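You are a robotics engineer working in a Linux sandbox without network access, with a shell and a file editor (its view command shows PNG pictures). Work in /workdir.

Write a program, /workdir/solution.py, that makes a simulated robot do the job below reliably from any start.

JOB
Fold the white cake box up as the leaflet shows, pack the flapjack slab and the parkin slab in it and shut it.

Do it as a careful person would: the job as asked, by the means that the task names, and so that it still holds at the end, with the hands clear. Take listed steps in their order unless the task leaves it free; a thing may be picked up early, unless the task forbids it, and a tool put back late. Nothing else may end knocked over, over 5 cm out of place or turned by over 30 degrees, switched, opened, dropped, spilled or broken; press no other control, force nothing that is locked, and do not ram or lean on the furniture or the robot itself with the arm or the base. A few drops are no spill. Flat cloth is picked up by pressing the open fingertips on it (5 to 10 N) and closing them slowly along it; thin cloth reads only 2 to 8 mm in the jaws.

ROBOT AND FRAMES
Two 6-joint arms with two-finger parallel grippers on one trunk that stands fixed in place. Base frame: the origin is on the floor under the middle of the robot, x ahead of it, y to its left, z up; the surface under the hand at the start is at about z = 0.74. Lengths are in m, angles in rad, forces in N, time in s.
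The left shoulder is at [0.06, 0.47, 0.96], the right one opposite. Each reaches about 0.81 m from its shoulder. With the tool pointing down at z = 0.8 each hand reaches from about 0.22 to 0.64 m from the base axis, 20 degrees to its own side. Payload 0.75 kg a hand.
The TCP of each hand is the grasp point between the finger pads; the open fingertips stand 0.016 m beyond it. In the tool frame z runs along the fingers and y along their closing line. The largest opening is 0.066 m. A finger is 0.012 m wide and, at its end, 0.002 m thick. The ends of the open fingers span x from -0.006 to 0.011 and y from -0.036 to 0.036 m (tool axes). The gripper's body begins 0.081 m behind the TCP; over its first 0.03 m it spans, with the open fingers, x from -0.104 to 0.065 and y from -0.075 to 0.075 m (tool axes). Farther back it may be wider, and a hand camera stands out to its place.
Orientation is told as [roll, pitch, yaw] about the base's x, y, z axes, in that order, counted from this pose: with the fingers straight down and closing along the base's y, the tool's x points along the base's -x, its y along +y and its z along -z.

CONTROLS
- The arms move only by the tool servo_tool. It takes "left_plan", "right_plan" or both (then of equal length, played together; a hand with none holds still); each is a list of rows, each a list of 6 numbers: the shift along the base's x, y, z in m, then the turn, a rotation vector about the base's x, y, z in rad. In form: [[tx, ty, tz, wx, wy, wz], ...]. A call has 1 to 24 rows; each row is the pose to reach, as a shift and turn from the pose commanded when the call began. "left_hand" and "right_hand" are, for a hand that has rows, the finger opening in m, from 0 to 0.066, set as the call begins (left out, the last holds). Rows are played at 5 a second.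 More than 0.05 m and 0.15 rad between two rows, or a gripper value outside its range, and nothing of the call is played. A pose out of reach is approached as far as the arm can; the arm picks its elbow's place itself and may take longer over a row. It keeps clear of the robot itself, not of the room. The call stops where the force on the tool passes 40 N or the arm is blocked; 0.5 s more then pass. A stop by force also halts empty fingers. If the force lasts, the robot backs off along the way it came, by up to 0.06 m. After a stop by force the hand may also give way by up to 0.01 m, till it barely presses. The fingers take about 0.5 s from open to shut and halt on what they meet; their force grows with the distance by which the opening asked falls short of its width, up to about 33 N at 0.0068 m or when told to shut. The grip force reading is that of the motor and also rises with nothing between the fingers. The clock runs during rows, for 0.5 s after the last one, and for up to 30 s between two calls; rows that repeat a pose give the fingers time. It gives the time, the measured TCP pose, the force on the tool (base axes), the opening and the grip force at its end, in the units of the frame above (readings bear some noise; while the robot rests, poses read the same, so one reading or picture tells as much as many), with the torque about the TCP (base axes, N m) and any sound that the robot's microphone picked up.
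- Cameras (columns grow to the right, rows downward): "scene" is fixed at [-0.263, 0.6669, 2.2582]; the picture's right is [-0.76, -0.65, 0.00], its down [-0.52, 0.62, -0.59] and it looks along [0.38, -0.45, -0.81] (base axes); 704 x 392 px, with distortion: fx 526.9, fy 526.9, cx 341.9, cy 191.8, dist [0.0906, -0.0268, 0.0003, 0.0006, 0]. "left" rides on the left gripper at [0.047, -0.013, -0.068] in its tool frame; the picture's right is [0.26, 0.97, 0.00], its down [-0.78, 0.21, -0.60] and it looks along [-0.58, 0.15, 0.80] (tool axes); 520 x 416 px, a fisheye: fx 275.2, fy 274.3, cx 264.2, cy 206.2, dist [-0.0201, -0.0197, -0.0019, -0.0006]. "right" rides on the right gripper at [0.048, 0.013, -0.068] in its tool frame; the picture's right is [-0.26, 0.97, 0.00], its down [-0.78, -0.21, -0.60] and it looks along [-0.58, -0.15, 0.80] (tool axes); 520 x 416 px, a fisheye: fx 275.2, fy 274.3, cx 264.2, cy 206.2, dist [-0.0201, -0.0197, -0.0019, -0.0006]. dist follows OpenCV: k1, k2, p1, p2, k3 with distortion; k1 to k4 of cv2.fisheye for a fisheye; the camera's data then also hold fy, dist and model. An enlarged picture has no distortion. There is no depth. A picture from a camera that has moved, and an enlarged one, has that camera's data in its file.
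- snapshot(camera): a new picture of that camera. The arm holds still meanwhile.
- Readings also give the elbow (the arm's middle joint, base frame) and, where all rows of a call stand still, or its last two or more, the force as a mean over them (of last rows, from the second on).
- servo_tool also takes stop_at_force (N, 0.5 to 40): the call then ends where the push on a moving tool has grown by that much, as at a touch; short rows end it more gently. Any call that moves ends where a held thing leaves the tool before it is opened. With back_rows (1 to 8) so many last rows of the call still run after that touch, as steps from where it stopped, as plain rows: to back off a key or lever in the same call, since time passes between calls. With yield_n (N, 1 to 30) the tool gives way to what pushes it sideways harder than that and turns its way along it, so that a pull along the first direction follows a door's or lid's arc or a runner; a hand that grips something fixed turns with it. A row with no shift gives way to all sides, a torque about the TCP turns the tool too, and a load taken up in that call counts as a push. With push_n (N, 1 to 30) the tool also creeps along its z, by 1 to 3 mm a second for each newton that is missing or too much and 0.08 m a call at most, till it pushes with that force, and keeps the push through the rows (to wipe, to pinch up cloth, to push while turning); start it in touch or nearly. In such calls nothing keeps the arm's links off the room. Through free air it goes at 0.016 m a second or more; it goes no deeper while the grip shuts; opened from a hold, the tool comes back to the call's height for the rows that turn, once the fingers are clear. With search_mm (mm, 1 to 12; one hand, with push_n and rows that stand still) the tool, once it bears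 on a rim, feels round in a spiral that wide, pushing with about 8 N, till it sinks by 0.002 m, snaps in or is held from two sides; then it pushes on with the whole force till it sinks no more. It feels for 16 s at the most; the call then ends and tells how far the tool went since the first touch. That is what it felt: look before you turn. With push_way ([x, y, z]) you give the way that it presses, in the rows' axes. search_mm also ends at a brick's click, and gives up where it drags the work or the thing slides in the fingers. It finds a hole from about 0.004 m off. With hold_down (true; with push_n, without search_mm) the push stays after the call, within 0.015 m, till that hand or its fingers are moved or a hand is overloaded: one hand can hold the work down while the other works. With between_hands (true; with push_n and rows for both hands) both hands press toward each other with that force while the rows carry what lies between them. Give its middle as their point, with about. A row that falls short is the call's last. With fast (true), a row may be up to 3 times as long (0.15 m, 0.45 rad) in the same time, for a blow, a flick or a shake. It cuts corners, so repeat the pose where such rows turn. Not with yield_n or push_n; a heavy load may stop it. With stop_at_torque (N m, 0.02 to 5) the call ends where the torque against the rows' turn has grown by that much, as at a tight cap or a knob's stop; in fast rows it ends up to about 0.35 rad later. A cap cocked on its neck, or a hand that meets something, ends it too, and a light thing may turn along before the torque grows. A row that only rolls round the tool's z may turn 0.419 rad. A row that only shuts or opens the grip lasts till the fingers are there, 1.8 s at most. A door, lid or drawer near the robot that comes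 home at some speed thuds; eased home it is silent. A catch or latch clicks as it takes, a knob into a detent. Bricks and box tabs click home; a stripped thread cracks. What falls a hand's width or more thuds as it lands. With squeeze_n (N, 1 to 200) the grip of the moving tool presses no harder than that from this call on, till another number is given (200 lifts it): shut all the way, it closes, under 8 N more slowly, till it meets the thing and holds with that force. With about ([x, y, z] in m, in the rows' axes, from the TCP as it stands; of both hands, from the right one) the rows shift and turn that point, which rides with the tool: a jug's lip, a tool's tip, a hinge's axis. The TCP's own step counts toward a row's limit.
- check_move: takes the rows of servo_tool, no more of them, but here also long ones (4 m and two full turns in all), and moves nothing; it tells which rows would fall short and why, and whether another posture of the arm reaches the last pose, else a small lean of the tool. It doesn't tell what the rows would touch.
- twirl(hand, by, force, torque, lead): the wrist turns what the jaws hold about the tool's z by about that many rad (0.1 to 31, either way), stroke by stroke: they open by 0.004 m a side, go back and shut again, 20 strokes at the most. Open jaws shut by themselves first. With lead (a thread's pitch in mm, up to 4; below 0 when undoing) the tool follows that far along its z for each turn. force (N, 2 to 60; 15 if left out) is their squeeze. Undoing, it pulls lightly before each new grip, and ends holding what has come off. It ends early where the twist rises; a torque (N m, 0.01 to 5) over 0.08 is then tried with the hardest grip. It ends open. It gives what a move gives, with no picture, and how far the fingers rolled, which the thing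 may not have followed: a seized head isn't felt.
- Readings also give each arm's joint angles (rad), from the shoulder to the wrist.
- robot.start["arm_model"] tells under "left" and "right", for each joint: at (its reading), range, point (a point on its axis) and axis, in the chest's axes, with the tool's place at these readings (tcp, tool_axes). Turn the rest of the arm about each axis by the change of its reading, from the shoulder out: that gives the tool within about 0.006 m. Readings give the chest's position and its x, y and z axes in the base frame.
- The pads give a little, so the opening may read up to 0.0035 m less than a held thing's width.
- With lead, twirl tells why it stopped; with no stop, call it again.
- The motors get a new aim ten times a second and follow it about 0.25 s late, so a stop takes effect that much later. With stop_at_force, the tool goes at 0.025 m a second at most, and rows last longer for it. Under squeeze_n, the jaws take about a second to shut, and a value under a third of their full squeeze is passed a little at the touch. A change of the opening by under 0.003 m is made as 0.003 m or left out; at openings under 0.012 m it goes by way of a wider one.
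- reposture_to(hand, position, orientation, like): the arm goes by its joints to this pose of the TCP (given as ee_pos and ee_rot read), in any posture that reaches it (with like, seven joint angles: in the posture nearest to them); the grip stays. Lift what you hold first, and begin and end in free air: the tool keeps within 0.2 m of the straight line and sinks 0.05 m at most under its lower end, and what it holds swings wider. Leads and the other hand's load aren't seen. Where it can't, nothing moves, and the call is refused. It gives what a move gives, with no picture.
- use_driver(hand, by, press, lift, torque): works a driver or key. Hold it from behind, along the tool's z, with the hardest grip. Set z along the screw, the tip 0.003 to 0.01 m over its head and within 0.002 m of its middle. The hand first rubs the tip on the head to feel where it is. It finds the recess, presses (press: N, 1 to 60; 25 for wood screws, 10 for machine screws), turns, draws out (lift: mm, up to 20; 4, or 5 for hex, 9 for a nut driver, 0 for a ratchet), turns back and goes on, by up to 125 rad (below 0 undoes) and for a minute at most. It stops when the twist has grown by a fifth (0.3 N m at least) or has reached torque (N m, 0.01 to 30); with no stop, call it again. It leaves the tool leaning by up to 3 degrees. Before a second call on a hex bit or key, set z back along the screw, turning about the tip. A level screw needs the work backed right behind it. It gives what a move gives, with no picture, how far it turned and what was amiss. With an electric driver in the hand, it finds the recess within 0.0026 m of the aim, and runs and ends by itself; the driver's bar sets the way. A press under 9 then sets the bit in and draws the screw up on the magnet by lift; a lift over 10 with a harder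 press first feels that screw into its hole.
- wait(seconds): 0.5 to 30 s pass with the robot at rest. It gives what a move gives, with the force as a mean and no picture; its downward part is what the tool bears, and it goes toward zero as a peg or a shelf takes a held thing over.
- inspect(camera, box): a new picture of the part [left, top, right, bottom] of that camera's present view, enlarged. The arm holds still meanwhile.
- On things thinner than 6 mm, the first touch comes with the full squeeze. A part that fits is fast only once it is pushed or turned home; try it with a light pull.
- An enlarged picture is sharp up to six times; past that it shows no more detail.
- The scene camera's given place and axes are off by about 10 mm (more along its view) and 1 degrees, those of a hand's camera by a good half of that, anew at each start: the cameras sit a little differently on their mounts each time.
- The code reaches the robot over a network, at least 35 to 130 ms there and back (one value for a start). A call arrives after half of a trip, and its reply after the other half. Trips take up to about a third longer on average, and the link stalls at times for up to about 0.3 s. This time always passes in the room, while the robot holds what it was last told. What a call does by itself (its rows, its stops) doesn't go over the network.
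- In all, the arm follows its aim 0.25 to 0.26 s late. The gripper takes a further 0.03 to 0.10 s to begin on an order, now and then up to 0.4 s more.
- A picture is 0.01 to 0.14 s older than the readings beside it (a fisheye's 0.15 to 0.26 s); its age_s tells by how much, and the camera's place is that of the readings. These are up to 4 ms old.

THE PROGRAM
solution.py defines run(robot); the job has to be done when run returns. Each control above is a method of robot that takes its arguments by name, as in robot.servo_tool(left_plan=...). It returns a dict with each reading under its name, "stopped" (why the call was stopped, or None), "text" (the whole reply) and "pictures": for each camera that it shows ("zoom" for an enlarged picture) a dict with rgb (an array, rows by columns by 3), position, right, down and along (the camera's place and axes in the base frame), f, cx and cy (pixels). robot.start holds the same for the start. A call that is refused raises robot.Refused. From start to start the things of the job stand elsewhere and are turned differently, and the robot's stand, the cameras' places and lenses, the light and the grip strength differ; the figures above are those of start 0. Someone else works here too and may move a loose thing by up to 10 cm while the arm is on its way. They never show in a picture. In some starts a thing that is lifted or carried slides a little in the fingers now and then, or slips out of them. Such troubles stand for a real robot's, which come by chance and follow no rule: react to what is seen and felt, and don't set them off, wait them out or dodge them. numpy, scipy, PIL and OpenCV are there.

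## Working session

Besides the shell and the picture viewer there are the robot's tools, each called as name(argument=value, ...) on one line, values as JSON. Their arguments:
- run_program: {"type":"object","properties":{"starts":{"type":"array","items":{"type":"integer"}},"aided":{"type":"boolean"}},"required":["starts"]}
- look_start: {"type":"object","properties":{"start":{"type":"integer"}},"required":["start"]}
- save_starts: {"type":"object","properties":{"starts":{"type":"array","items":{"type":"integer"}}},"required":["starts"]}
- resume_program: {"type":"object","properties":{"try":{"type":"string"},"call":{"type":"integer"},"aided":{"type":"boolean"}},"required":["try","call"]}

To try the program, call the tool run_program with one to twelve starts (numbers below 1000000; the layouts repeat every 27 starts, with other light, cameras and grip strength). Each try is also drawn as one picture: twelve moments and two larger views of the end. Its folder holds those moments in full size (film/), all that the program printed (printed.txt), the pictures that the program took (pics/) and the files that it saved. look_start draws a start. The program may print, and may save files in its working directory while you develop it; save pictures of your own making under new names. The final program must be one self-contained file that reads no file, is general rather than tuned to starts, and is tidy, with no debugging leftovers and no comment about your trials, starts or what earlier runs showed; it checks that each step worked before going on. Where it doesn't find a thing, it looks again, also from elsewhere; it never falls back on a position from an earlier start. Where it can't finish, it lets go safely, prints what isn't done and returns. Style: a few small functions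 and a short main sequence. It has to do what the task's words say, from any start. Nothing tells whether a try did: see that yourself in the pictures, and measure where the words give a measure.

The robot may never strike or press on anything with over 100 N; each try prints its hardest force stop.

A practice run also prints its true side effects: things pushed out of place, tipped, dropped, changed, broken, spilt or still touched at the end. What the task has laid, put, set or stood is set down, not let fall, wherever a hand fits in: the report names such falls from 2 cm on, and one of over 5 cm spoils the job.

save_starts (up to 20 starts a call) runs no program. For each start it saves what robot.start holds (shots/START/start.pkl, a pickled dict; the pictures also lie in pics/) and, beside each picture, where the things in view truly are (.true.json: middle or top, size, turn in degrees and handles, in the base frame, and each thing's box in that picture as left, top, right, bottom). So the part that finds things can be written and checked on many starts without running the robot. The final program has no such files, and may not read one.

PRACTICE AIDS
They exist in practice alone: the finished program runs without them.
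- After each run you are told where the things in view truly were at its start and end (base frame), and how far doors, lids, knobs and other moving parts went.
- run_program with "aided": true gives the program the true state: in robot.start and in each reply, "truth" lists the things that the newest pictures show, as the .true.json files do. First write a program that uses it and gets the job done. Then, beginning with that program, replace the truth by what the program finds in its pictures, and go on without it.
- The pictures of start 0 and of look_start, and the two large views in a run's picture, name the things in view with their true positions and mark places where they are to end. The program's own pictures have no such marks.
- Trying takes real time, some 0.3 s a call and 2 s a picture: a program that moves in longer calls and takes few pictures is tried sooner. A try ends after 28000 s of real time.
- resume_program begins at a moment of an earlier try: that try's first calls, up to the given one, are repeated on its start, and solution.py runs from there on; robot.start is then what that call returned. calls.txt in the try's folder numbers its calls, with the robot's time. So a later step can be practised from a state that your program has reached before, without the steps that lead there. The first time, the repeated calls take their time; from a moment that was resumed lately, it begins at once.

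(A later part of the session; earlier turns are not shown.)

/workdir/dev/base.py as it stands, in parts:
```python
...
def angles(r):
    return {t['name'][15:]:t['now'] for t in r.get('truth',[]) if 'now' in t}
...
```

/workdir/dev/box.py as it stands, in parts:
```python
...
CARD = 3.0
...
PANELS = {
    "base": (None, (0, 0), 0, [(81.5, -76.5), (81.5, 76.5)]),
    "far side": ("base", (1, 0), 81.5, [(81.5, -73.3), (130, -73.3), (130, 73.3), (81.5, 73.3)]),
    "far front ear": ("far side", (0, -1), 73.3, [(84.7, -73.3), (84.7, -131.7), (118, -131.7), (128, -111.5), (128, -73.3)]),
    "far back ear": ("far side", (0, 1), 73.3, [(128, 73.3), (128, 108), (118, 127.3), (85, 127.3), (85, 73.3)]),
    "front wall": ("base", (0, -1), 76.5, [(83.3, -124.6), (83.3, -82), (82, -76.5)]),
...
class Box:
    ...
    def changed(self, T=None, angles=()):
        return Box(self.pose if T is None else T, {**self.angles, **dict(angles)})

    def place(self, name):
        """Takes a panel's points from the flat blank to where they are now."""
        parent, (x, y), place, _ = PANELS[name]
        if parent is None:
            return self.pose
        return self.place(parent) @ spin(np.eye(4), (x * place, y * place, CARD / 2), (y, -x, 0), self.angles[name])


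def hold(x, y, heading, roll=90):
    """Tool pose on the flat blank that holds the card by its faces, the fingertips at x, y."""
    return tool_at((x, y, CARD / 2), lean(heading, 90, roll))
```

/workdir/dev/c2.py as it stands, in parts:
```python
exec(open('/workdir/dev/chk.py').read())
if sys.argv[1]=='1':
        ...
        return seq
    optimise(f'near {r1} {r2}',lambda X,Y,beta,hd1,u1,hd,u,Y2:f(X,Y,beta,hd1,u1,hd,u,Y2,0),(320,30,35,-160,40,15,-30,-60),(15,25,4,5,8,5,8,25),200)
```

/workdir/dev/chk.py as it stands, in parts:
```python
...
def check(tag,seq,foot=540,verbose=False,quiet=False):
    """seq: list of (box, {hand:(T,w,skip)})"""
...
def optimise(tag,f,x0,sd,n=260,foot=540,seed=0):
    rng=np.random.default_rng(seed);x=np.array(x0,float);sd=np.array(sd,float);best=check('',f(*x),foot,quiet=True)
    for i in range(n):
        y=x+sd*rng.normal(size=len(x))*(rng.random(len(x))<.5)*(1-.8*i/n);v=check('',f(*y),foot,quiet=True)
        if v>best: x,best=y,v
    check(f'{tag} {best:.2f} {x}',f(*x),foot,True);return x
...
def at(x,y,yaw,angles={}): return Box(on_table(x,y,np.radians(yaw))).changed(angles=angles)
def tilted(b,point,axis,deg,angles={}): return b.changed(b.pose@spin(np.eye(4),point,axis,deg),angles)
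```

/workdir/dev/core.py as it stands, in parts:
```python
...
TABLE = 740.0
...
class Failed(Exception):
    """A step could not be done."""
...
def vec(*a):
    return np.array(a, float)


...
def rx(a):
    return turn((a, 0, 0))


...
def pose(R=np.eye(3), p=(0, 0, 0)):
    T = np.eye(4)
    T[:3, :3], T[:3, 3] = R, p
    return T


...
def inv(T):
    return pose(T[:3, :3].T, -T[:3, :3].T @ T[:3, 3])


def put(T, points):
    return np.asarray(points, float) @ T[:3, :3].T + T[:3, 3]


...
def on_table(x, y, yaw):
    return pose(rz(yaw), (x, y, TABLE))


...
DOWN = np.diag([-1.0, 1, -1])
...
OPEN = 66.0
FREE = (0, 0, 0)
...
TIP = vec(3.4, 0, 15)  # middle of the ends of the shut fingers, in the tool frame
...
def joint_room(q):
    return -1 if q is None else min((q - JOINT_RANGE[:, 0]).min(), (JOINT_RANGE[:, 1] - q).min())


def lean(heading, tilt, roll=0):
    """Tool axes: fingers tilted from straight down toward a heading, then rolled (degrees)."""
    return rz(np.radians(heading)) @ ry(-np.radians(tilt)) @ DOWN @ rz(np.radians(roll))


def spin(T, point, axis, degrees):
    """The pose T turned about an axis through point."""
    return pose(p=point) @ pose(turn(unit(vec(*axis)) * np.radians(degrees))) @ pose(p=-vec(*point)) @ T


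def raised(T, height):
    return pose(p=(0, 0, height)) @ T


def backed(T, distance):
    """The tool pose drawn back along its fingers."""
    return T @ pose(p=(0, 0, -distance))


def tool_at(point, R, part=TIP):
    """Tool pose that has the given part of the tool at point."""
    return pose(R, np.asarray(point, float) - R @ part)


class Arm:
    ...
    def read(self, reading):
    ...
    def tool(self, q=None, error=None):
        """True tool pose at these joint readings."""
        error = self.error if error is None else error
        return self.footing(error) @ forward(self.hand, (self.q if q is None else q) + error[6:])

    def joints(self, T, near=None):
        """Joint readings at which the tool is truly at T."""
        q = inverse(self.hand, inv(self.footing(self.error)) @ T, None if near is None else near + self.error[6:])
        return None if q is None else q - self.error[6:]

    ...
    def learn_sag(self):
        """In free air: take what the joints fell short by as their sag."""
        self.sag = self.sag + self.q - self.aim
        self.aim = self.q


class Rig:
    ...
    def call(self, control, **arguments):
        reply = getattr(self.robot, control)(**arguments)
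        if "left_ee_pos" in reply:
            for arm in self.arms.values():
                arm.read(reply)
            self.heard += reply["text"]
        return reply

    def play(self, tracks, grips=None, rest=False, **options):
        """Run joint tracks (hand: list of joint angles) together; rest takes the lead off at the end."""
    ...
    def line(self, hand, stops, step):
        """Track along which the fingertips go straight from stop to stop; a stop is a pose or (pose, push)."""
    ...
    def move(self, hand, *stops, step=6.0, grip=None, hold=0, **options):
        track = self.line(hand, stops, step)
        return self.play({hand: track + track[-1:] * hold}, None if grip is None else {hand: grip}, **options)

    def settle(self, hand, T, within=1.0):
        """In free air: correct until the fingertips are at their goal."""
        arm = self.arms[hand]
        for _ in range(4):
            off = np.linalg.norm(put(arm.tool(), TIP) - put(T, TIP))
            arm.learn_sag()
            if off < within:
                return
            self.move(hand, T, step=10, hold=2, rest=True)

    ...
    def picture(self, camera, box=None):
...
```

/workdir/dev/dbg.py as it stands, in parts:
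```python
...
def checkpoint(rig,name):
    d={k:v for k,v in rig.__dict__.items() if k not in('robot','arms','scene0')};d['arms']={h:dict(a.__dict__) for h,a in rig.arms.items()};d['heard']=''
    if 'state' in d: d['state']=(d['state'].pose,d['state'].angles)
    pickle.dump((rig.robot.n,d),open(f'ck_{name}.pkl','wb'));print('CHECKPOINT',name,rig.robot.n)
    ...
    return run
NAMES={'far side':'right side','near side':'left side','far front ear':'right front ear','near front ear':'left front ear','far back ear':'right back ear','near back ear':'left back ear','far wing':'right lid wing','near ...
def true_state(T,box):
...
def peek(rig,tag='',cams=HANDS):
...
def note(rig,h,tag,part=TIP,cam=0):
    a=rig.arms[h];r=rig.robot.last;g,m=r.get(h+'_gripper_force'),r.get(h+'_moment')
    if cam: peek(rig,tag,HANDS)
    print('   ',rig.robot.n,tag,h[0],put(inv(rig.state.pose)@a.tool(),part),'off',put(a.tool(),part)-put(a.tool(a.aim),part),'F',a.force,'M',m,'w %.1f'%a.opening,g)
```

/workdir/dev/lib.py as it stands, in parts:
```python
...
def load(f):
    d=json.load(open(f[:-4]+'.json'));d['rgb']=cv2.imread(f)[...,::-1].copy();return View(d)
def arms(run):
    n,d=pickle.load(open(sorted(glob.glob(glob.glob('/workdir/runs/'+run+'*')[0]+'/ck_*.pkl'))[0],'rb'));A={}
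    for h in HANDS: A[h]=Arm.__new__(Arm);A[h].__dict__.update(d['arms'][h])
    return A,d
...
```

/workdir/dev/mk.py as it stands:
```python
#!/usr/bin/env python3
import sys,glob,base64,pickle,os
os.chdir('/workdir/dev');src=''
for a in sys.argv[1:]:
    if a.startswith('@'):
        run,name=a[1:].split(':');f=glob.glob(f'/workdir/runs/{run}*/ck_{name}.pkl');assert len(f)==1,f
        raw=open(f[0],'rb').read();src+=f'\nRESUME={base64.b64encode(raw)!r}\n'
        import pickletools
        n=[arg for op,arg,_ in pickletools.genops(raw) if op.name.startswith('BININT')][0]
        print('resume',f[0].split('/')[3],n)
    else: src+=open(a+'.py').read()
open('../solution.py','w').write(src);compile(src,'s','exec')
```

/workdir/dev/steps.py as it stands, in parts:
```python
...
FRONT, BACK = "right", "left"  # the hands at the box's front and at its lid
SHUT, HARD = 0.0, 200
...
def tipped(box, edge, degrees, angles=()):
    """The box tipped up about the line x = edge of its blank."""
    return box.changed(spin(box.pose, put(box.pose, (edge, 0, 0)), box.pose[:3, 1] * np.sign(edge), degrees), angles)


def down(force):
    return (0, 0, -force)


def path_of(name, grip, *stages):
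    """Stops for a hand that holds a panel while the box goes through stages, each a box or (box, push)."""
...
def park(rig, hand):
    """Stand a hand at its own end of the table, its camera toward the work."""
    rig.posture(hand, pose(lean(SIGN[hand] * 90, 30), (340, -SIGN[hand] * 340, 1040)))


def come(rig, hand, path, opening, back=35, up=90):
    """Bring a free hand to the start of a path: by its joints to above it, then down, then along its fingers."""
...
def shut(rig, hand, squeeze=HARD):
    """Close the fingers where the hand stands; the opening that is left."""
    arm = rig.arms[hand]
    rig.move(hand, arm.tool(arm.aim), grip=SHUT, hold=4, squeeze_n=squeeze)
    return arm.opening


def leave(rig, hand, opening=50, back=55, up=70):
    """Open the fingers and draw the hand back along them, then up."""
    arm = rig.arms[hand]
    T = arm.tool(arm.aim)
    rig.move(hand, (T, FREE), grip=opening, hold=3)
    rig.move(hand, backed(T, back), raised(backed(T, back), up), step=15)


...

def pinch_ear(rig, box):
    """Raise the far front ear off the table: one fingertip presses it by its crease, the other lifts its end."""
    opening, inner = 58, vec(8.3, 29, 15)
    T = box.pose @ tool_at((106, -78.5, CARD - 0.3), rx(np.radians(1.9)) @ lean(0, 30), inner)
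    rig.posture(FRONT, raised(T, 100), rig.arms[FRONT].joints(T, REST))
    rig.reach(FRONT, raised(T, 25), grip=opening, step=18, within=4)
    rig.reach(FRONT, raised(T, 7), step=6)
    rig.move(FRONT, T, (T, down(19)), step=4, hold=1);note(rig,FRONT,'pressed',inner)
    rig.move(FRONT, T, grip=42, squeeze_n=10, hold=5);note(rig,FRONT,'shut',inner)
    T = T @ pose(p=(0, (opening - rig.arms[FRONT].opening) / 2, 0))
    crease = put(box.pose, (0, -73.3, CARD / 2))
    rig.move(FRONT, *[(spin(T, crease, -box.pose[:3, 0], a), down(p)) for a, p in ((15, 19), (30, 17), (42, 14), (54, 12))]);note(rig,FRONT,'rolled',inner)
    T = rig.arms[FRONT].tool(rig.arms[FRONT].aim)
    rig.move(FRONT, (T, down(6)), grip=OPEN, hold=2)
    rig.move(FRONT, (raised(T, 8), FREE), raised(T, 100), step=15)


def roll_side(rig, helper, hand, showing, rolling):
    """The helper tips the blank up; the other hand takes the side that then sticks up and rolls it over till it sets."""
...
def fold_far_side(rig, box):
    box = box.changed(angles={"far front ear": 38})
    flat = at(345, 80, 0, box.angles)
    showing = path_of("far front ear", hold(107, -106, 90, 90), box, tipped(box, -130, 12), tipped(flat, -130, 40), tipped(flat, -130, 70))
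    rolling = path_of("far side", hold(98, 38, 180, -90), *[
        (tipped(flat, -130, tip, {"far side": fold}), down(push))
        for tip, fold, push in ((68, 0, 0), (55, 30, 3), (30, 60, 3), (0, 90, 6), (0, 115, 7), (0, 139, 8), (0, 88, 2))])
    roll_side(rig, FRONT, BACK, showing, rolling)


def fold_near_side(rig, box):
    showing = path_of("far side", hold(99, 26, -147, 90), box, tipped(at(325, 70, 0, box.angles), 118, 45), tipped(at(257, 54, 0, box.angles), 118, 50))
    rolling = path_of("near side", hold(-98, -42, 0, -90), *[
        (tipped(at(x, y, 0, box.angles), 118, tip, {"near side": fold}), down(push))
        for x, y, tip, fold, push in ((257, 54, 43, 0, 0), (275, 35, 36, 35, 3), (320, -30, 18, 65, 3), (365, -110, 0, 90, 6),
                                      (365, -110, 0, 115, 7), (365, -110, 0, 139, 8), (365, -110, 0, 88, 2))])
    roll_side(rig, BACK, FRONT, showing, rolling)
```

```bash
cd /workdir/dev; cat > c4.py <<'E'
exec(open('/workdir/dev/chk.py').read())
H,G,ear,sg=(F,K,'near front ear',1)
if sys.argv[1]=='1':
  for r1,r2 in ((90,90),):
    def f(e,hd1,X,Y,beta,hd,u,Y0=-50,Y2=110):
        A={'far side':83,ear:e};E=hold(-107,-106*sg,hd1*sg,r1);S=hold(-98,u*sg,hd*sg,r2)
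        b0=at(360,Y0*sg,0,{**A,ear:42});b1=tilted(at(350,(Y0+Y)/2*sg,0),(118,0,0),(0,1,0),beta*.6,A)
        bb=tilted(at(X,Y*sg,0),(118,0,0),(0,1,0),beta,A)
        seq=[(b0,{H:(b0.place(ear)@E,50,[ear])}),(b1,{H:(b1.place(ear)@E,3,[ear])}),(bb,{H:(bb.place(ear)@E,3,[ear]),G:(bb.place('near side')@S,50,['near side'])})]
        seq+=[(bb,{H:(backed(bb.place(ear)@E,50),50,[ear]),G:(backed(bb.place('near side')@S,45),50,['near side'])})]
        for t,be,th in ((0,beta,30),(.5,beta/2,60),(1,0,90),(1,0,120)):
            b2=tilted(at(X+(365-X)*t,(Y+(Y2-Y)*t)*sg,0),(118,0,0),(0,1,0),be,{**A,ear:15,'near side':th});seq.append((b2,{G:(b2.place('near side')@S,3,['near side'])}))
        return seq
    optimise(f'near {r1} {r2}',f,(50,115,302,10,40,0,40),(3,8,15,25,4,6,6),400)
else:
  for sx in (1,-1):
   for roll in (0,180):
    def f(tilt,Y,X=350):
        b=at(X,Y,0,{'far side':83} if sx<0 else {});n=('far' if sx>0 else 'near')+' front ear'
        T=b.pose@tool_at((106*sx,-78.5,2.7),rx(np.radians(1.9))@lean(0,tilt,roll),vec(8.3,29*(1 if roll==0 else -1),15))
        return [(b,{F:(spin(T,put(b.pose,(0,-73.3,1.5)),(-1,0,0),a),58,ALL)}) for a in (0,20,40,55,66)]
    optimise(f'pinch {sx} {roll}',f,(10*sx,-50),(8,20),120)
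E
python3 c4.py 1 > /tmp/o1 & python3 c4.py 2; wait; cat /tmp/o1
```

```text
pinch 1 0 0.20 [   7. -277.] Rroom=16@4j2 Rtable=6@4 Rleaf=15@4 Rcard=3@4far side
    right [ 12.  30. 112.   1.  31.  11.] [ 38.  54.  83. -51.  89.  58.]
pinch 1 180 0.31 [  -0. -232.] Rroom=10@4j2 Rtable=7@4 Rcard=4@4far side
    right [  18.   32.  107.    3.   41. -164.] [  42.   60.   70.  -43.  100. -126.]
pinch -1 0 0.24 [  -0. -153.] Rtable=7@4 Rplate=16@0 Rcard=4@4base
    right [ 46.  18. 136.   3.  24.  43.] [ 66.  52.  88. -22. 101.  74.]
pinch -1 180 -0.04 [   0. -141.] Rj5=24@0 Rtable=7@4 Rplate=0@3 Rcard=4@4near side
    right [  51.   18.  137.    3.   24. -132.] [  68.   53.   87.  -20.  102. -104.]
near 90 90 1.13 [ 42. 110. 317.  15.  38.  -0.  48.] Rtable=23@0 Rplate=54@0 Lplate=42@6
    left [ 85.  26. 105. -62.  63.  32.] [ 43.  41.  91.  21.  71. -58.]
    right [ 33.  33. 126.  80.  52. -46.] [28. 35. 98. 67. 90.  8.]
```

```bash
cd /workdir/dev; python3 - <<'E'
s=open('steps.py').read()
s=s.replace('''def pinch_ear(rig, box):
    """Raise the far front ear off the table: one fingertip presses it by its crease, the other lifts its end."""
    opening, inner = 58, vec(8.3, 29, 15)
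    T = box.pose @ tool_at((106, -78.5, CARD - 0.3), rx(np.radians(1.9)) @ lean(0, 30), inner)''','''def pinch_ear(rig, box, x, tilt):
    """Raise a front ear off the table: one fingertip presses it by its crease, the other lifts its end."""
    opening, inner = 58, vec(8.3 if tilt > 0 else -1.5, 29, 15)
    T = box.pose @ tool_at((x, -78.5, CARD - 0.3), rx(np.radians(1.9)) @ lean(0, tilt), inner)''')
s=s.replace("(54, 12))]);note","(55, 12))], hold=12);note")
i=s.index('def fold_near_side')
s=s[:i]+'''def fold_near_side(rig, box):
    box = box.changed(angles={"near front ear": 40})
    flat = at(317, 15, 0, box.angles)
    showing = path_of("near front ear", hold(-107, -106, 110, 90), box, tipped(box, 118, 20), tipped(flat, 118, 42))
    rolling = path_of("near side", hold(-98, 42, 0, 90), *[
        (tipped(at(x, y, 0, box.angles), 118, tip, {"near side": fold}), down(push))
        for x, y, tip, fold, push in ((317, 15, 40, 0, 0), (325, 30, 34, 32, 3), (345, 70, 18, 62, 3), (365, 110, 0, 90, 6),
                                      (365, 110, 0, 115, 7), (365, 110, 0, 139, 8), (365, 110, 0, 88, 2))])
    roll_side(rig, FRONT, BACK, showing, rolling)
'''
open('steps.py','w').write(s)
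E
cat > c5.py <<'E'
exec(open('/workdir/dev/chk.py').read())
for X,Y in ((342,80),(365,55)):
  for tilt in (-5,-12,-20):
    b=at(X,Y,0,{'far side':83});T=b.pose@tool_at((-106,-78.5,2.7),rx(np.radians(1.9))@lean(0,tilt,0),vec(-1.5,29,15))
    check(f'{X} {Y} {tilt}',[(b,{F:(spin(T,put(b.pose,(0,-73.3,1.5)),(-1,0,0),a),58,ALL)}) for a in (0,20,40,55)],verbose=True)
  b=at(X,Y,0,{'far side':83,'near front ear':40});check('ear',[(b,{F:(backed(b.place('near front ear')@hold(-107,-106,110,90),d),52,['near front ear'])}) for d in (35,0)],verbose=True)
E
python3 c5.py
```

```text
342 80 -5 Rreach=-70@3 Rplate=6@2
    right [66. 42. 88.  7. 51. 62.] [69. 54. 62. -2. 83. 71.]
342 80 -12 Rreach=-76@3 Rroom=14@1j2 Rtable=24@3 Rplate=18@2
    right [63. 44. 84. 14. 57. 55.] [67. 56. 58.  4. 87. 68.]
342 80 -20 Rreach=-80@3 Rroom=11@1j2 Rtable=20@3 Rplate=32@2
    right [60. 47. 79. 20. 64. 49.] [64. 59. 54. 10. 92. 65.]
ear Rtable=18@1 Rplate=36@1 Rfcard=4@1inner wall
    right [ 46.  36. 113.  84.  49. -34.] [ 50.  40. 110.  88.  47. -35.]
365 55 -5 Rreach=-54@3 Rroom=-3@2j2 Rplate=29@2
    right [62. 40. 91.  7. 50. 58.] [ 69.  73.  29.  -9. 116.  69.]
365 55 -12 Rreach=-61@3 Rtable=24@3 Rplate=41@2
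    right [59. 42. 87. 14. 56. 51.] [63. 53. 64.  3. 84. 65.]
365 55 -20 Rreach=-67@3 Rroom=13@1j2 Rtable=20@3 Rplate=55@2
    right [57. 45. 82. 20. 63. 46.] [61. 57. 59.  9. 90. 62.]
ear Rtable=18@1 Rfcard=4@1inner wall
    right [ 41.  36. 113.  80.  51. -34.] [ 45.  40. 110.  85.  49. -36.]
```

```bash
cd /workdir/dev; sed -i 's/{"near front ear": 40}/{"near front ear": 42}/; s/(0, 139, 8), (0, 88, 2))\])/(0, 139, 8), (0, 88, 2))])/' steps.py
cat > e16.py <<'E'
@guarded
def run(rig):
    park(rig,BACK);b=peek(rig,'start')
    pinch_ear(rig,b,-106,-20);park(rig,FRONT);b=peek(rig,'ears');checkpoint(rig,'ears')
    if b.angles['near front ear']<12: return
    fold_far_side(rig,b);b=peek(rig,'far');checkpoint(rig,'far')
    fold_near_side(rig,b);b=peek(rig,'near');checkpoint(rig,'near')
E
./mk.py core see box track steps dbg @024:ear e16
```

```text
resume 024_start11 59
```

resume_program(try="024_start11", call=59, aided=true)

```text
start 11: the program ran to its end; ended at 286 s after 84 calls; force stops 0; side effects: none; picture: runs/029_start11/film.png
truly, at the start (base frame, m): white cake box middle [0.336, 0.004, 0.741], turned 1.0 degrees; flapjack slab middle [0.413, -0.319, 0.75], turned -60.0 degrees; white cake box inside top [0.336, 0.006, 0.743], turned 1.0 degrees; parkin slab middle [0.545, 0.309, 0.75], turned 88.0 degrees; white cake box back wall middle [0.333, 0.105, 0.741], turned to -0.0 degrees (shut 90.0, open 0.0); white cake box lid middle [0.331, 0.2, 0.741], turned to 0.0 degrees (shut 90.0, open 0.0); white cake box left back ear middle [0.228, 0.102, 0.741], turned to 0.0 degrees (shut 90.0, open 0.0); white cake box right back ear middle [0.439, 0.107, 0.741], turned to 0.0 degrees (shut 90.0, open 0.0); white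 cake box left lid wing middle [0.236, 0.201, 0.741], turned to 0.0 degrees (shut 90.0, open 0.0); white cake box right lid wing middle [0.427, 0.206, 0.741], turned to 0.0 degrees (shut 90.0, open 0.0); white cake box lid flap middle [0.329, 0.291, 0.741], turned to 0.0 degrees (shut 90.0, open 0.0); white cake box left side middle [0.23, 0.002, 0.741], turned to -0.0 degrees (shut 90.0, open 0.0); white cake box right side middle [0.441, 0.007, 0.741], turned to -0.0 degrees (shut 90.0, open 0.0); white cake box left front ear middle [0.232, -0.101, 0.741], turned to -0.0 degrees (shut 90.0, open 0.0); white cake box front wall middle [0.338, -0.097, 0.741], turned to -0.0 degrees (shut 90.0, open 0.0); white cake box wall top middle [0.338, -0.124, 0.741], turned to -0.0 degrees (shut 90.0, open 0.0)
truly, at the end (base frame, m): white cake box middle [0.367, 0.116, 0.742], turned 0.0 degrees; flapjack slab middle [0.413, -0.319, 0.75], turned -60.0 degrees; white cake box inside top [0.367, 0.117, 0.743], turned 0.0 degrees; parkin slab middle [0.545, 0.309, 0.75], turned 88.0 degrees; white cake box lid middle [0.365, 0.312, 0.741], turned to 0.0 degrees (shut 90.0, open 0.0); white cake box lid flap middle [0.365, 0.403, 0.742], turned to 0.5 degrees (shut 90.0, open 0.0); white cake box left lid wing middle [0.27, 0.314, 0.742], turned to 0.2 degrees (shut 90.0, open 0.0); white cake box left back ear middle [0.281, 0.215, 0.765], turned to -1.1 degrees (shut 90.0, open 0.0); white cake box right back ear middle [0.452, 0.216, 0.765], turned to -1.0 degrees (shut 90.0, open 0.0); white cake box right lid wing middle [0.461, 0.315, 0.742], turned to 1.4 degrees (shut 90.0, open 0.0); white cake box back wall middle [0.366, 0.216, 0.742], turned to -0.0 degrees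 (shut 90.0, open 0.0); white cake box left side middle [0.282, 0.115, 0.765], turned to 82.1 degrees (shut 90.0, open 0.0); white cake box right side middle [0.452, 0.116, 0.765], turned to 81.0 degrees (shut 90.0, open 0.0); white cake box inner wall middle [0.368, -0.04, 0.742], turned to 1.1 degrees (shut 90.0, open 0.0); white cake box left front ear middle [0.285, 0.013, 0.766], turned to 4.4 degrees (shut 90.0, open 0.0); white cake box right front ear middle [0.451, 0.014, 0.766], turned to 3.8 degrees (shut 90.0, open 0.0)
truly, parts that move: white cake box back wall turns from 90 (shut) to 0 (open) degrees: -0 at the start, -0.9 to 1.9 on the way, -0 at the end; white cake box lid turns from 90 (shut) to 0 (open) degrees: 0 at the start, -0.6 to 1.8 on the way, 0 at the end; white cake box left back ear turns from 90 (shut) to 0 (open) degrees: 0 at the start, -5.1 to 1.4 on the way, -1.1 at the end; white cake box right back ear turns from 90 (shut) to 0 (open) degrees: 0 at the start, -5.4 to 1.1 on the way, -1 at the end; white cake box left lid wing turns from 90 (shut) to 0 (open) degrees: 0 at the start, 0 to 0.2 on the way, 0.2 at the end; white cake box right lid wing turns from 90 (shut) to 0 (open) degrees: 0 at the start, 0 to 1.4 on the way, 1.4 at the end; white cake box lid flap turns from 90 (shut) to 0 (open) degrees: 0 at the start, 0 to 0.5 on the way, 0.5 at the end; white cake box left side turns from 90 (shut) to 0 (open) degrees: -0 at the start, -0.8 to 138.1 on the way, 82.1 at the end
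63 start | R=1 Rf=22 | [336.6 -55.6   0. ] [0.  0.  3.4]
    67 pressed r [-105.1  -79.3    2.2] off [ 0.9 -0.8 -0.5] F [-1.1 -1.8 22.4] M [0.66, 0.26, 0.03] w 56.8 0.1
    68 shut r [-105.1  -77.3    2.2] off [ 0.8  1.3 -0.5] F [ 0.2 -1.2 21.3] M [0.53, 0.11, 0.08] w 52.1 8.8
    69 rolled r [-105.2  -73.     5. ] off [0.8 0.6 0.9] F [-2.9 -6.1 17.9] M [0.18, 0.25, 0.1] w 51.8 8.2
74 ears | Rf=21 Lf=26 | [340.3 -60.1   0. ] [0.  0.  2.5]
CHECKPOINT ears 74
81 shut | Rf=37 Lf=26 Lb=1 | [339.4 -57.2   0. ] [0.  0.  2.7]
    81 shut r [ 107.6 -101.7   22.3] off [-0.6  0.3  0.1] F [-2.3 -0.6  0.3] M [-0.08, -0.02, -0.01] w 1.8 32.8
91 at side | R=4 Rf=33 Lf=26 Lb=1 | [262.2  81.7 121.4] [ -4.3 -66.9  -3. ]
    91 at side l [97.3 35.8  5.4] off [0. 0. 0.] F [-1.9  1.9 -2.1] M [-0.09, -0.01, -0.05] w 60.0 0.1
99 90 | R=88 Rf=24 L=1 Lf=26 Lb=1 | [339.6  80.2   0. ] [ 0.   0.  -0.3]
    99 90 l [82.1 35.7 16.9] off [-4.6 -2.6 -1.1] F [-6.7  5.9  7.1] M [-0.09, 0.1, -0.04] w 1.9 33.2
103 top | R=138 Rf=-5 Rb=-5 inner=1 L=1 Lf=26 Lb=1 | [340.6  80.1   0. ] [0.  0.  0.2]
    103 top l [69.7 35.4 11.4] off [-3.8 -2.3 -1. ] F [ 2.1 -1.4  9.2] M [0.07, 0.02, -0.05] w 1.8 33.0
109 far | R=82 Rf=4 Rb=-1 inner=1 L=1 Lf=26? Lb=1 | [342.9  82.6   0. ] [0. 0. 0.]
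CHECKPOINT far 109
117 shut | R=82 Rf=4 Rb=-1 inner=1 Lf=41 Lb=1 | [343.4  86.    0. ] [ 0.   0.  -0.2]
    117 shut r [-107.3 -100.3   25. ] off [-0.1  0.3  1. ] F [ 0.   0.4 -0.3] M [0.06, 0.02, 0.0] w 1.8 33.4
125 at side | R=82 Rf=4 Rb=-1 inner=1 back=2 L=1 Lf=39 | [346.   16.6  80.8] [-2.7 41.   0.9]
    125 at side l [-96.1  39.7  -3.3] off [0. 0. 0.] F [ 0.2 -2.7 -2. ] M [0.04, -0.07, 0.07] w 60.4 0.1
133 90 | R=81 Rf=4 inner=1 L=89 Lf=27 | [362.7 111.9   0. ] [ 0.   0.  -0.9]
    133 90 l [-81.5  40.5  16.4] off [-1.6  1.7 -1.6] F [0.  0.3 4.2] M [-0.22, -0.13, -0.09] w 1.9 32.6
137 top | R=81 Rf=4 inner=1 L=138 Lf=-5 Lb=-5 | [366.6 113.9   0. ] [0.  0.  0.8]
    137 top l [-70.   40.5  11.1] off [ 0.1  1.4 -1.2] F [-3.7  1.1  9.6] M [0.24, -0.07, 0.04] w 1.8 33.3
143 near | R=81 Rf=4 inner=1 Rw=1 L=82 Lf=4 Lb=-1 | [366.8 115.5   0. ] [0.  0.  0.4]
CHECKPOINT near 143
```

```bash
cd /workdir/dev; cat > steps2.py <<'E'


def holding_side(box, angle):
    return path_of("near side", hold(-99, 15, -32, 90), box.changed(angles={"near side": angle}))[0][0]


def steady(rig, box, goal):
    """The back hand takes the near side, slides the box to goal and presses it down there."""
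    path = [holding_side(box, box.angles["near side"]), holding_side(goal, 90)]
    come(rig, BACK, path, 40, back=50, up=30)
    shut(rig, BACK)
    rig.move(BACK, path[1], (path[1], down(12)), step=12)


def ear_sweep(box, name, R, top):
    """Stops for shut fingers that sweep an ear round by its top edge."""
    x, y = np.sign(PANELS[name][3][0])
    stops = []
    for angle in np.linspace(box.angles[name] - 15, top, 8):
        frame = box.changed(angles={name: angle}).place(name)
        point = put(frame, (x * 128, y * 103, -10.5))
        stops.append((tool_at(point, box.pose[:3, :3] @ R, vec(2.4, 0, 1)), frame[:3, 2] * np.clip(angle / 40, 0, 3)))
    return stops


def fold_ear(rig, hand, box, name, R, top=135):
    stops = ear_sweep(box, name, R, top)
    come(rig, hand, stops, SHUT, back=0, up=50)
    rig.move(hand, *stops[1:], step=8)
    rig.call("wait", seconds=6);note(rig,hand,'swept',TIP,1)
    rig.move(hand, stops[5], (stops[4][0], FREE), raised(stops[4][0], 50), step=10)


def fold_front_ears(rig, box):
    goal = at(365, 10, 0, {**box.angles, "near side": 90})
    steady(rig, box, goal)
    for name in ("far front ear", "near front ear"):
        fold_ear(rig, FRONT, goal, name, lean(90, 25))


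def chain_stop(box, wall, roll, tilt, opening, force):
    """The inner fingertip on the inner wall, with the front wall and the two creases of its top at these angles."""
    frame = box.changed(angles={"front wall": wall, "wall top": roll, "inner wall": roll}).place("inner wall")
    R = box.pose[:3, :3] @ rx(np.radians(tilt)) @ DOWN
    return tool_at(put(frame, (0, -164, 0)), R, TIP + (0, opening / 2 + 1, 0)), frame[:3, 2] * force


def roll_front(rig, box):
    lifted = box.changed(spin(box.pose, put(box.pose, (0, 76.5, 0)), -box.pose[:3, 0], 9))
    T = chain_stop(box, 0, 0, 48, 0, 0)[0]
    under = raised(T, 8)
    rig.move(BACK, (holding_side(box, 90), FREE), holding_side(lifted, 90))
    come(rig, FRONT, [box.pose @ pose(p=(0, -35, 0)) @ inv(box.pose) @ under], SHUT, back=15, up=60);note(rig,FRONT,'before',TIP,1)
    rig.move(FRONT, under, chain_stop(lifted, 20, 4, 48, 0, 1), step=8);note(rig,FRONT,'scooped',TIP,1)
    rig.play({BACK: rig.line(BACK, [holding_side(box, 90), (holding_side(box, 90), down(14))], 4),
              FRONT: rig.line(FRONT, [chain_stop(box, 45, 11, 42, 0, 3)], 6)});note(rig,FRONT,'lowered',TIP,1)
    rig.move(FRONT, chain_stop(box, 55, 14, 38, 44, 3), grip=44, step=9, hold=1)
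    for wall, roll, tilt, opening, force in ((75, 19, 30, 44, 4), (90, 25, 24, 44, 6), (91, 35, 18, 44, 7), (91, 45, 12, 44, 8), (90, 55, 5, 44, 9),
                                             (90, 65, 0, 35, 9), (90, 75, 0, 27, 6), (90, 85, 0, 16, 3), (90, 90, 0, 8, 0)):
        rig.move(FRONT, chain_stop(box, wall, roll, tilt, opening, force), grip=opening, squeeze_n=HARD, step=5);note(rig,FRONT,f'{wall} {roll}',TIP,1)
    shut(rig, FRONT);note(rig,FRONT,'shut',TIP,1)
    leave(rig, FRONT, 30)
E
cat > c5.py <<'E'
exec(open('/workdir/dev/chk.py').read())
_at=at
exec(open('steps.py').read());exec(open('steps2.py').read());at=_at
b=at(365,10,0,{'far side':82,'near side':90})
for r in (90,-90):
 for hd in (-32,):
  S={K:(b.place('near side')@hold(-99,15,hd,r),3,['near side'])}
  for n in ("far front ear", "near front ear"):
    check(n,[(b,{**S,F:(T,0,[n])}) for T,p in ear_sweep(b,n,lean(90,25),135)],verbose=True)
  check('chain',[(b.changed(angles={'front wall':w,'wall top':t,'inner wall':t,'far front ear':90,'near front ear':90}),{**S,F:(chain_stop(b,w,t,ti,o,0)[0],o,['inner wall','front wall','wall top'])}) for w,t,ti,o in ((5,0,48,0),(45,11,42,0),(75,19,30,44),(91,35,18,44),(90,55,5,44),(90,90,0,8))],verbose=True)
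E
python3 c5.py
```

```text
far front ear Lj5=20@0 Lplate=36@0 Lcard=13@0near back ear
    left [ 56.  33. 108.  58.  20. -86.] [ 56.  33. 108.  58.  20. -86.]
    right [ 36.  45.  77.  28.  46. -72.] [ 43.  42.  81.  28.  42. -66.]
near front ear Lj5=20@0 Lplate=36@0 Lcard=13@0near back ear Rj5=21@0 Rplate=28@0 hands=2@5
    left [ 56.  33. 108.  58.  20. -86.] [ 56.  33. 108.  58.  20. -86.]
    right [ 56.  24. 118.  41.  21. -70.] [ 53.  32. 103.  32.  28. -63.]
chain Lj5=20@0 Lplate=36@0 Lcard=13@0near back ear Rtable=15@0 hands=31@4
    left [ 56.  33. 108.  58.  20. -86.] [ 56.  33. 108.  58.  20. -86.]
    right [ 27.  36. 120.  94.  42. -58.] [53. 45. 76.  0. 58. 53.]
far front ear Lj5=20@0 Lplate=36@0
    left [ 56.  33. 109.  61.  20.  91.] [ 56.  33. 109.  61.  20.  91.]
    right [ 36.  45.  77.  28.  46. -72.] [ 43.  42.  81.  28.  42. -66.]
near front ear Lj5=20@0 Lplate=36@0 Rj5=21@0 Rplate=28@0 hands=47@7
    left [ 56.  33. 109.  61.  20.  91.] [ 56.  33. 109.  61.  20.  91.]
    right [ 56.  24. 118.  41.  21. -70.] [ 53.  32. 103.  32.  28. -63.]
chain Lj5=20@0 Lplate=36@0 Rtable=15@0 hands=40@5
    left [ 56.  33. 109.  61.  20.  91.] [ 56.  33. 109.  61.  20.  91.]
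    right [ 27.  36. 120.  94.  42. -58.] [53. 45. 76.  0. 58. 53.]
```

```bash
cd /workdir/dev; sed -i 's/hold(-99, 15, -32, 90)/hold(-99, 15, -32, -90)/; s/goal = at(365, 10/goal = at(375, 10/; s/    for name in ("far front ear", "near front ear"):/    for name, heading in (("far front ear", 90), ("near front ear", 115)):/; s/name, lean(90, 25))/name, lean(heading, 25))/' steps2.py
cat > e18.py <<'E'
@guarded
def run(rig):
    b=rig.state
    fold_front_ears(rig,b);park(rig,FRONT);b=peek(rig,'fears');checkpoint(rig,'fears')
    roll_front(rig,at(375,10,0,{**b.angles,'near side':90}));park(rig,FRONT);b=peek(rig,'front');checkpoint(rig,'front')
E
./mk.py core see box track steps steps2 dbg @029:near e18
```

```text
resume 029_start11 143
```

resume_program(try="029_start11", call=143, aided=true)

```text
start 11: the program ran to its end; ended at 393 s after 88 calls; force stops 1, the hardest at 40 N; side effects: bake box left side is still touched; picture: runs/030_start11/film.png
truly, at the start (base frame, m): white cake box middle [0.336, 0.004, 0.741], turned 1.0 degrees; flapjack slab middle [0.413, -0.319, 0.75], turned -60.0 degrees; white cake box inside top [0.336, 0.006, 0.743], turned 1.0 degrees; parkin slab middle [0.545, 0.309, 0.75], turned 88.0 degrees; white cake box back wall middle [0.333, 0.105, 0.741], turned to -0.0 degrees (shut 90.0, open 0.0); white cake box lid middle [0.331, 0.2, 0.741], turned to 0.0 degrees (shut 90.0, open 0.0); white cake box left back ear middle [0.228, 0.102, 0.741], turned to 0.0 degrees (shut 90.0, open 0.0); white cake box right back ear middle [0.439, 0.107, 0.741], turned to 0.0 degrees (shut 90.0, open 0.0); white cake box left lid wing middle [0.236, 0.201, 0.741], turned to 0.0 degrees (shut 90.0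, open 0.0); white cake box right lid wing middle [0.427, 0.206, 0.741], turned to 0.0 degrees (shut 90.0, open 0.0); white cake box lid flap middle [0.329, 0.291, 0.741], turned to 0.0 degrees (shut 90.0, open 0.0); white cake box left side middle [0.23, 0.002, 0.741], turned to -0.0 degrees (shut 90.0, open 0.0); white cake box right side middle [0.441, 0.007, 0.741], turned to -0.0 degrees (shut 90.0, open 0.0); white cake box left front ear middle [0.232, -0.101, 0.741], turned to -0.0 degrees (shut 90.0, open 0.0); white cake box front wall middle [0.338, -0.097, 0.741], turned to -0.0 degrees (shut 90.0, open 0.0); white cake box wall top middle [0.338, -0.124, 0.741], turned to -0.0 degrees (shut 90.0, open 0.0)
truly, at the end (base frame, m): white cake box middle [0.384, 0.02, 0.742], turned 2.0 degrees; flapjack slab middle [0.399, -0.271, 0.749], turned -59.0 degrees; white cake box inside top [0.384, 0.022, 0.743], turned 2.0 degrees; parkin slab middle [0.545, 0.309, 0.75], turned 88.0 degrees; white cake box left side middle [0.302, 0.017, 0.766], turned to 90.0 degrees (shut 90.0, open 0.0); white cake box left back ear middle [0.298, 0.117, 0.766], turned to -1.0 degrees (shut 90.0, open 0.0); white cake box left front ear middle [0.334, -0.056, 0.766], turned to 87.3 degrees (shut 90.0, open 0.0); white cake box back wall middle [0.38, 0.121, 0.742], turned to -0.2 degrees (shut 90.0, open 0.0); white cake box front wall middle [0.387, -0.072, 0.76], turned to 50.8 degrees (shut 90.0, open 0.0); white cake box inner wall middle [0.387, -0.078, 0.808], turned to 1.4 degrees (shut 90.0, open 0.0); white cake box wall top middle [0.388, -0.086, 0.782], turned to 54.9 degrees (shut 90.0, open 0.0); white cake box right side middle [0.468, 0.023, 0.766], turned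 to 82.1 degrees (shut 90.0, open 0.0); white cake box right front ear middle [0.443, -0.055, 0.769], turned to 81.0 degrees (shut 90.0, open 0.0); white cake box left lid wing middle [0.281, 0.216, 0.742], turned to 0.1 degrees (shut 90.0, open 0.0); white cake box right back ear middle [0.465, 0.124, 0.765], turned to -1.0 degrees (shut 90.0, open 0.0); white cake box lid middle [0.376, 0.216, 0.742], turned to 0.1 degrees (shut 90.0, open 0.0)
truly, parts that move: white cake box back wall turns from 90 (shut) to 0 (open) degrees: -0 at the start, -0.9 to 2.5 on the way, -0.2 at the end; white cake box lid turns from 90 (shut) to 0 (open) degrees: 0 at the start, -0.6 to 4.7 on the way, 0.1 at the end; white cake box left back ear turns from 90 (shut) to 0 (open) degrees: 0 at the start, -5.1 to 1.4 on the way, -1 at the end; white cake box right back ear turns from 90 (shut) to 0 (open) degrees: 0 at the start, -5.4 to 1.1 on the way, -1 at the end; white cake box left lid wing turns from 90 (shut) to 0 (open) degrees: 0 at the start, 0 to 0.2 on the way, 0.1 at the end; white cake box right lid wing turns from 90 (shut) to 0 (open) degrees: 0 at the start, 0 to 1.7 on the way, 1.3 at the end; white cake box lid flap turns from 90 (shut) to 0 (open) degrees: 0 at the start, 0 to 0.5 on the way, 0.5 at the end; white cake box left side turns from 90 (shut) to 0 (open) degrees: -0 at the start, -0.8 to 138.1 on the way, 90 at the end
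195 lowered r [ -18.  -131.8   47. ] off [-19.8   0.4 -22.9] F [-2.7 -5.2  1.7] M [-0.04, 0.01, 0.01] w 0.0 24.2
199 75 19 | R=72 Rf=89 front=90 top=3 inner=2 Rw=1? L=90 Lf=90 | [372.8  12.9   0. ] [0.  0.  0.2]
    199 75 19 r [-20.8 -99.3  45.3] off [-22.7   0.5 -28.5] F [-2.4 -6.3  0.7] M [0.02, -0.07, 0.02] w 43.4 0.1
202 90 25 | R=72 Rf=98 front=92 top=21 inner=2 Rw=1? L=90 Lf=149 | [379.2  22.    0. ] [0. 0. 5.]
    202 90 25 r [-22.8 -94.4  46.9] off [-10.2 -13.5 -21.6] F [ -9.4 -24.4  22.1] M [0.55, -0.02, 0.35] w 41.9 0.1
205 91 35 | R=84 Rf=117 front=92 top=81 inner=-4 Rw=1? L=90 Lf=149 | [380.7  24.2   0. ] [0.  0.  6.1]
    205 91 35 r [-22.8 -88.8  44.9] off [ -7.6 -13.4 -15.1] F [-10.3 -25.4  28.3] M [0.63, -0.05, 0.14] w 41.8 0.0
   NOTE 206 ['stopped in row 1 (right hand): the force on the tool passed its limit at 40 N (the readings are from after the stop); the commanded pose is now the me']
208 91 45 | R=84 Rf=102 front=91 top=70 Rw=1? L=90 Lf=109 | [383.1  24.7   0. ] [0.  0.  5.3]
    208 91 45 r [-23.3 -89.9  46. ] off [0. 0. 0.] F [ 0.1 -3.1  5.3] M [0.23, 0.01, 0.08] w 43.2 0.0
211 90 55 | R=88 Rf=102? front=91 top=84 inner=6 Rw=1 L=89 Lf=98 | [390.5  28.9   0. ] [0.  0.  5.6]
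    211 90 55 r [-20.2 -86.3  49.2] off [ 4.  -6.3  7.6] F [ -9.1 -13.3  13.8] M [0.34, 0.05, 0.22] w 43.1 0.1
214 90 65 | R=90 Rf=102? front=91 top=94 inner=7 Rw=1 L=90 Lf=93 | [390.5  28.9   0. ] [0.  0.  5.6]
    214 90 65 r [-19.6 -81.5  48.9] off [ 4.  -1.2 16.4] F [ -9.6 -11.6  20.4] M [0.39, 0.07, 0.15] w 34.0 0.1
217 90 75 | R=91 Rf=102? front=90 top=98 inner=10 Rw=1 L=90 Lf=91 | [390.6  29.    0. ] [0.  0.  5.7]
    217 90 75 r [-18.8 -79.1  47.7] off [ 4.7  5.3 23.9] F [-4.6 -0.3 22. ] M [0.12, 0.28, 0.02] w 26.4 0.0
220 90 85 | R=91 Rf=102? front=90 top=98 inner=9 Rw=1 L=90 Lf=90 | [390.9  27.7   0. ] [0.  0.  5.2]
    220 90 85 r [-18.4 -73.4  47.6] off [ 4.2 14.7 29.4] F [-0.5  3.3 14.2] M [0.06, 0.19, 0.02] w 15.6 0.7
223 90 90 | R=91 Rf=102? front=90 top=98 inner=7 Rw=1 L=90 Lf=90 | [390.9  27.1   0. ] [0.  0.  4.9]
    223 90 90 r [-18.4 -71.5  48. ] off [ 3.6 17.6 31.1] F [ 0.6  3.8 10.9] M [0.0, 0.14, -0.03] w 11.9 12.9
226 shut | R=89 Rf=102? front=86 top=91 inner=1 Rw=1 L=90 Lf=89 | [390.7  27.2   0. ] [0.  0.  4.9]
    226 shut r [-16.9 -72.9  50.8] off [ 5.1 16.5 33.9] F [-1.   2.2 12.6] M [-0.05, 0.24, 0.01] w 0.0 26.0
231 front | R=82 Rf=81 front=51 top=55 inner=1 Rw=1? L=90 Lf=87 | [383.6  20.2   0. ] [0.  0.  2.2]
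CHECKPOINT front 231
```

```bash
cd /workdir/dev; head -22 ../runs/030_start11/printed.txt | cut -c1-200; ls ../runs/030_start11/pics/*.png | xargs -n1 basename | tr '\n' ' '; python3 - <<'E'
import pickle
exec(open('core.py').read())
np.set_printoptions(precision=0,suppress=True,linewidth=220)
for n,name,k,r in pickle.load(open('../runs/030_start11/log.pkl','rb')):
    if 174<=n<=197 and 'right_ee_pos' in r: print(n,name,[a for a in k if 'plan' in a],np.array(r['right_ee_pos'])*1000,np.degrees(np.delete(r['right_joint angles'],2)),r['right_ft_force'])
E
```

```text
162 swept | R=72 Rf=129 inner=1 Rw=1? L=90 Lf=4 | [374.3  12.3   0. ] [0.  0.  0.3]
    162 swept r [ 65.1 -56.9  42. ] off [5.1 1.5 3. ] F [-3.9 -3.9  1.1] M [0.03, -0.04, 0.03] w 0.0 24.3
173 swept | R=72 Rf=75 inner=1 Rw=1? L=90 Lf=137 | [374.6  11.7   0. ] [0.  0.  0.1]
    173 swept r [-56.3 -57.4  32.2] off [-2.4  0.3 -2.7] F [-2.4 -4.8  1.8] M [0.01, -0.01, 0.05] w 0.0 24.5
177 fears | R=72 Rf=75 inner=1 Rw=1? L=90 Lf=80 | [374.6  11.5   0. ] [0.  0.  0.2]
CHECKPOINT fears 177
189 before | R=72 Rf=75 inner=1 back=2 lid=5 Rw=1? L=90 Lf=80 | [373.   10.9  13.6] [-7.   0.1 -0.5]
    189 before r [   9.  -199.5  -27.3] off [ 5.3 -0.8  3.4] F [ 0.2 -9.1 32.5] M [-3.32, -0.47, 0.16] w 0.0 24.9
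192 scooped | R=72 Rf=75 front=17 top=10 inner=9 back=2 lid=4 Rw=1? L=90 Lf=80 | [373.6  12.8  12.7] [-6.8  0.1 -0.3]
    192 scooped r [ -17.5 -156.1   12.6] off [-19.7  -0.7 -26.6] F [ 2.6 -3.2 -4.3] M [0.08, 0.07, 0.06] w 0.0 24.5
195 lowered | R=72 Rf=75 front=43 top=10 inner=8 Rw=1? L=91 Lf=87 | [372.5  13.2   0. ] [0.  0.  0.3]
    195 lowered r [ -18.  -131.8   47. ] off [-19.8   0.4 -22.9] F [-2.7 -5.2  1.7] M [-0.04, 0.01, 0.01] w 0.0 24.2
199 75 19 | R=72 Rf=89 front=90 top=3 inner=2 Rw=1? L=90 Lf=90 | [372.8  12.9   0. ] [0.  0.  0.2]
    199 75 19 r [-20.8 -99.3  45.3] off [-22.7   0.5 -28.5] F [-2.4 -6.3  0.7] M [0.02, -0.07, 0.02] w 43.4 0.1
202 90 25 | R=72 Rf=98 front=92 top=21 inner=2 Rw=1? L=90 Lf=149 | [379.2  22.    0. ] [0. 0. 5.]
    202 90 25 r [-22.8 -94.4  46.9] off [-10.2 -13.5 -21.6] F [ -9.4 -24.4  22.1] M [0.55, -0.02, 0.35] w 41.9 0.1
205 91 35 | R=84 Rf=117 front=92 top=81 inner=-4 Rw=1? L=90 Lf=149 | [380.7  24.2   0. ] [0.  0.  6.1]
    205 91 35 r [-22.8 -88.8  44.9] off [ -7.6 -13.4 -15.1] F [-10.3 -25.4  28.3] M [0.63, -0.05, 0.14] w 41.8 0.0
   NOTE 206 ['stopped in row 1 (right hand): the force on the tool passed its limit at 40 N (the readings are from after the stop); the commanded pose is now the me']
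208 91 45 | R=84 Rf=102 front=91 top=70 Rw=1? L=90 Lf=109 | [383.1  24.7   0. ] [0.  0.  5.3]
    208 91 45 r [-23.3 -89.9  46. ] off [0. 0. 0.] F [ 0.1 -3.1  5.3] M [0.23, 0.01, 0.08] w 43.2 0.0
211 90 55 | R=88 Rf=102? front=91 top=84 inner=6 Rw=1 L=89 Lf=98 | [390.5  28.9   0. ] [0.  0.  5.6]
180_right.png 181_scene.png 200_left.png 201_right.png 212_left.png 213_right.png 216_left.png 217_right.png 229_left.png 230_right.png 232_left.png 233_right.png 235_left.png 236_right.png 239_left.png 240_right.png 242_left.png 243_right.png 245_left.png 246_right.png 248_left.png 249_right.png 251_left.png 252_right.png 254_left.png 255_right.png 257_left.png 258_right.png 261_left.png 262_right.png 264_left.png 265_right.png 267_left.png 268_right.png 272_left.png 273_right.png 174 servo_tool ['right_plan'] [316. -85. 837.] [ 47.  27. 101.  32.  48. -89.] [-0.3, -0.3, -4.1]
175 reposture_to [] [ 341. -340. 1040.] [  6. -14. 114.  30.  78. -90.] [2.6, 0.9, 1.0]
178 servo_tool ['left_plan'] [ 340. -340. 1040.] [  6. -14. 114.  30.  78. -90.] [4.2, 1.7, 1.0]
179 reposture_to [] [ 382. -213.  834.] [ 19.  22. 124.  76.  46. -45.] [0.9, -0.1, 1.8]
180 servo_tool ['right_plan'] [ 377. -215.  768.] [ 19.  33. 123.  86.  45. -58.] [-2.3, -1.0, -1.3]
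181 servo_tool ['right_plan'] [ 379. -211.  770.] [ 19.  33. 122.  85.  45. -57.] [-2.0, -0.8, -0.5]
182 servo_tool ['right_plan'] [ 379. -212.  770.] [ 19.  33. 123.  86.  45. -58.] [0.0, 0.1, 0.1]
183 servo_tool ['right_plan'] [ 383. -205.  766.] [ 20.  35. 122.  88.  44. -58.] [-4.1, -3.6, 14.5]
184 servo_tool ['right_plan'] [ 384. -204.  765.] [ 20.  35. 121.  89.  44. -59.] [-4.5, -6.0, 23.3]
185 servo_tool ['right_plan'] [ 384. -203.  764.] [ 20.  35. 121.  89.  44. -59.] [-2.7, -8.2, 24.8]
186 servo_tool ['right_plan'] [ 383. -203.  763.] [ 20.  35. 121.  88.  44. -59.] [0.2, -7.7, 27.7]
187 servo_tool ['right_plan'] [ 383. -203.  763.] [ 20.  35. 121.  88.  44. -59.] [0.2, -9.1, 32.5]
190 servo_tool ['right_plan'] [ 359. -151.  797.] [ 33.  28. 116.  65.  36. -21.] [2.6, -3.2, -4.3]
193 servo_tool ['left_plan', 'right_plan'] [ 359. -130.  800.] [ 34.  29. 115.  70.  36. -25.] [-2.7, -5.2, 1.7]
196 servo_tool ['right_plan'] [ 357. -128.  795.] [ 36.  29. 113.  63.  35. -17.] [-3.0, -5.1, 3.0]
197 servo_tool ['right_plan'] [356. -95. 800.] [ 43.  31. 104.  41.  35.  10.] [-2.4, -6.3, 0.7]
```

```bash
cd /workdir/dev; python3 - <<'E'
s=open('core.py').read()
s=s.replace('''            off = np.linalg.norm(put(arm.tool(), TIP) - put(T, TIP))
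            arm.learn_sag()
''','''            off = np.linalg.norm(put(arm.tool(), TIP) - put(T, TIP))
            if np.linalg.norm(arm.force) > 13:
                raise Failed(f"the {hand} hand has met something on its way")
            arm.learn_sag()
''')
open('core.py','w').write(s)
s=open('dbg.py').read()
s+='''def true_slab(rig,h,name):
    rig.picture('scene');T=list(rig.robot.last['truth']);rig.picture(h);T+=rig.robot.last['truth']
    t=[t for t in T if t['name'].startswith(name)][0];print(t)
    return on_table(t['centre'][0]*1000,t['centre'][1]*1000,np.radians(t['yaw']))
'''
open('dbg.py','w').write(s)
E
cat > slab.py <<'E'


# ---------------------------------------------------------------- the slabs

def slab_grip(rig, hand, slab, height):
    """Of the two upright grips across a slab, the one that suits the wrist."""
    options = [slab @ tool_at((0, 0, height), lean(heading, 0)) for heading in (0, 180)]
    return max(options, key=lambda T: joint_room(rig.arms[hand].joints(T)) - abs(rig.arms[hand].joints(T)[5]))


def shift_slab(rig, hand, slab, x, y):
    T = slab_grip(rig, hand, slab, 5)
    goal = tool_at((x, y, TABLE + 5), lean(0, 0))
    come(rig, hand, [T], OPEN, back=35, up=40)
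    shut(rig, hand, 4);note(rig,hand,'slab')
    rig.move(hand, raised(T, 10), raised(goal, 10), step=15, hold=2);note(rig,hand,'carried')
    rig.move(hand, goal, hold=2)
    leave(rig, hand, OPEN, back=30, up=50)
E
cat > e18.py <<'E'
@guarded
def run(rig):
    b=rig.state
    shift_slab(rig,FRONT,true_slab(rig,FRONT,'flap'),570,-450);park(rig,FRONT);checkpoint(rig,'fears')
    roll_front(rig,at(375,11,0,{**b.angles,'near side':90}));park(rig,FRONT);b=peek(rig,'front');checkpoint(rig,'front')
E
sed -i "s/step=5);note(rig,FRONT,f'{wall} {roll}',TIP,1)/step=5);note(rig,FRONT,f'{wall} {roll}',TIP,1)/" steps2.py
./mk.py core see box track steps steps2 slab dbg @030:fears e18
```

```text
resume 030_start11 177
```

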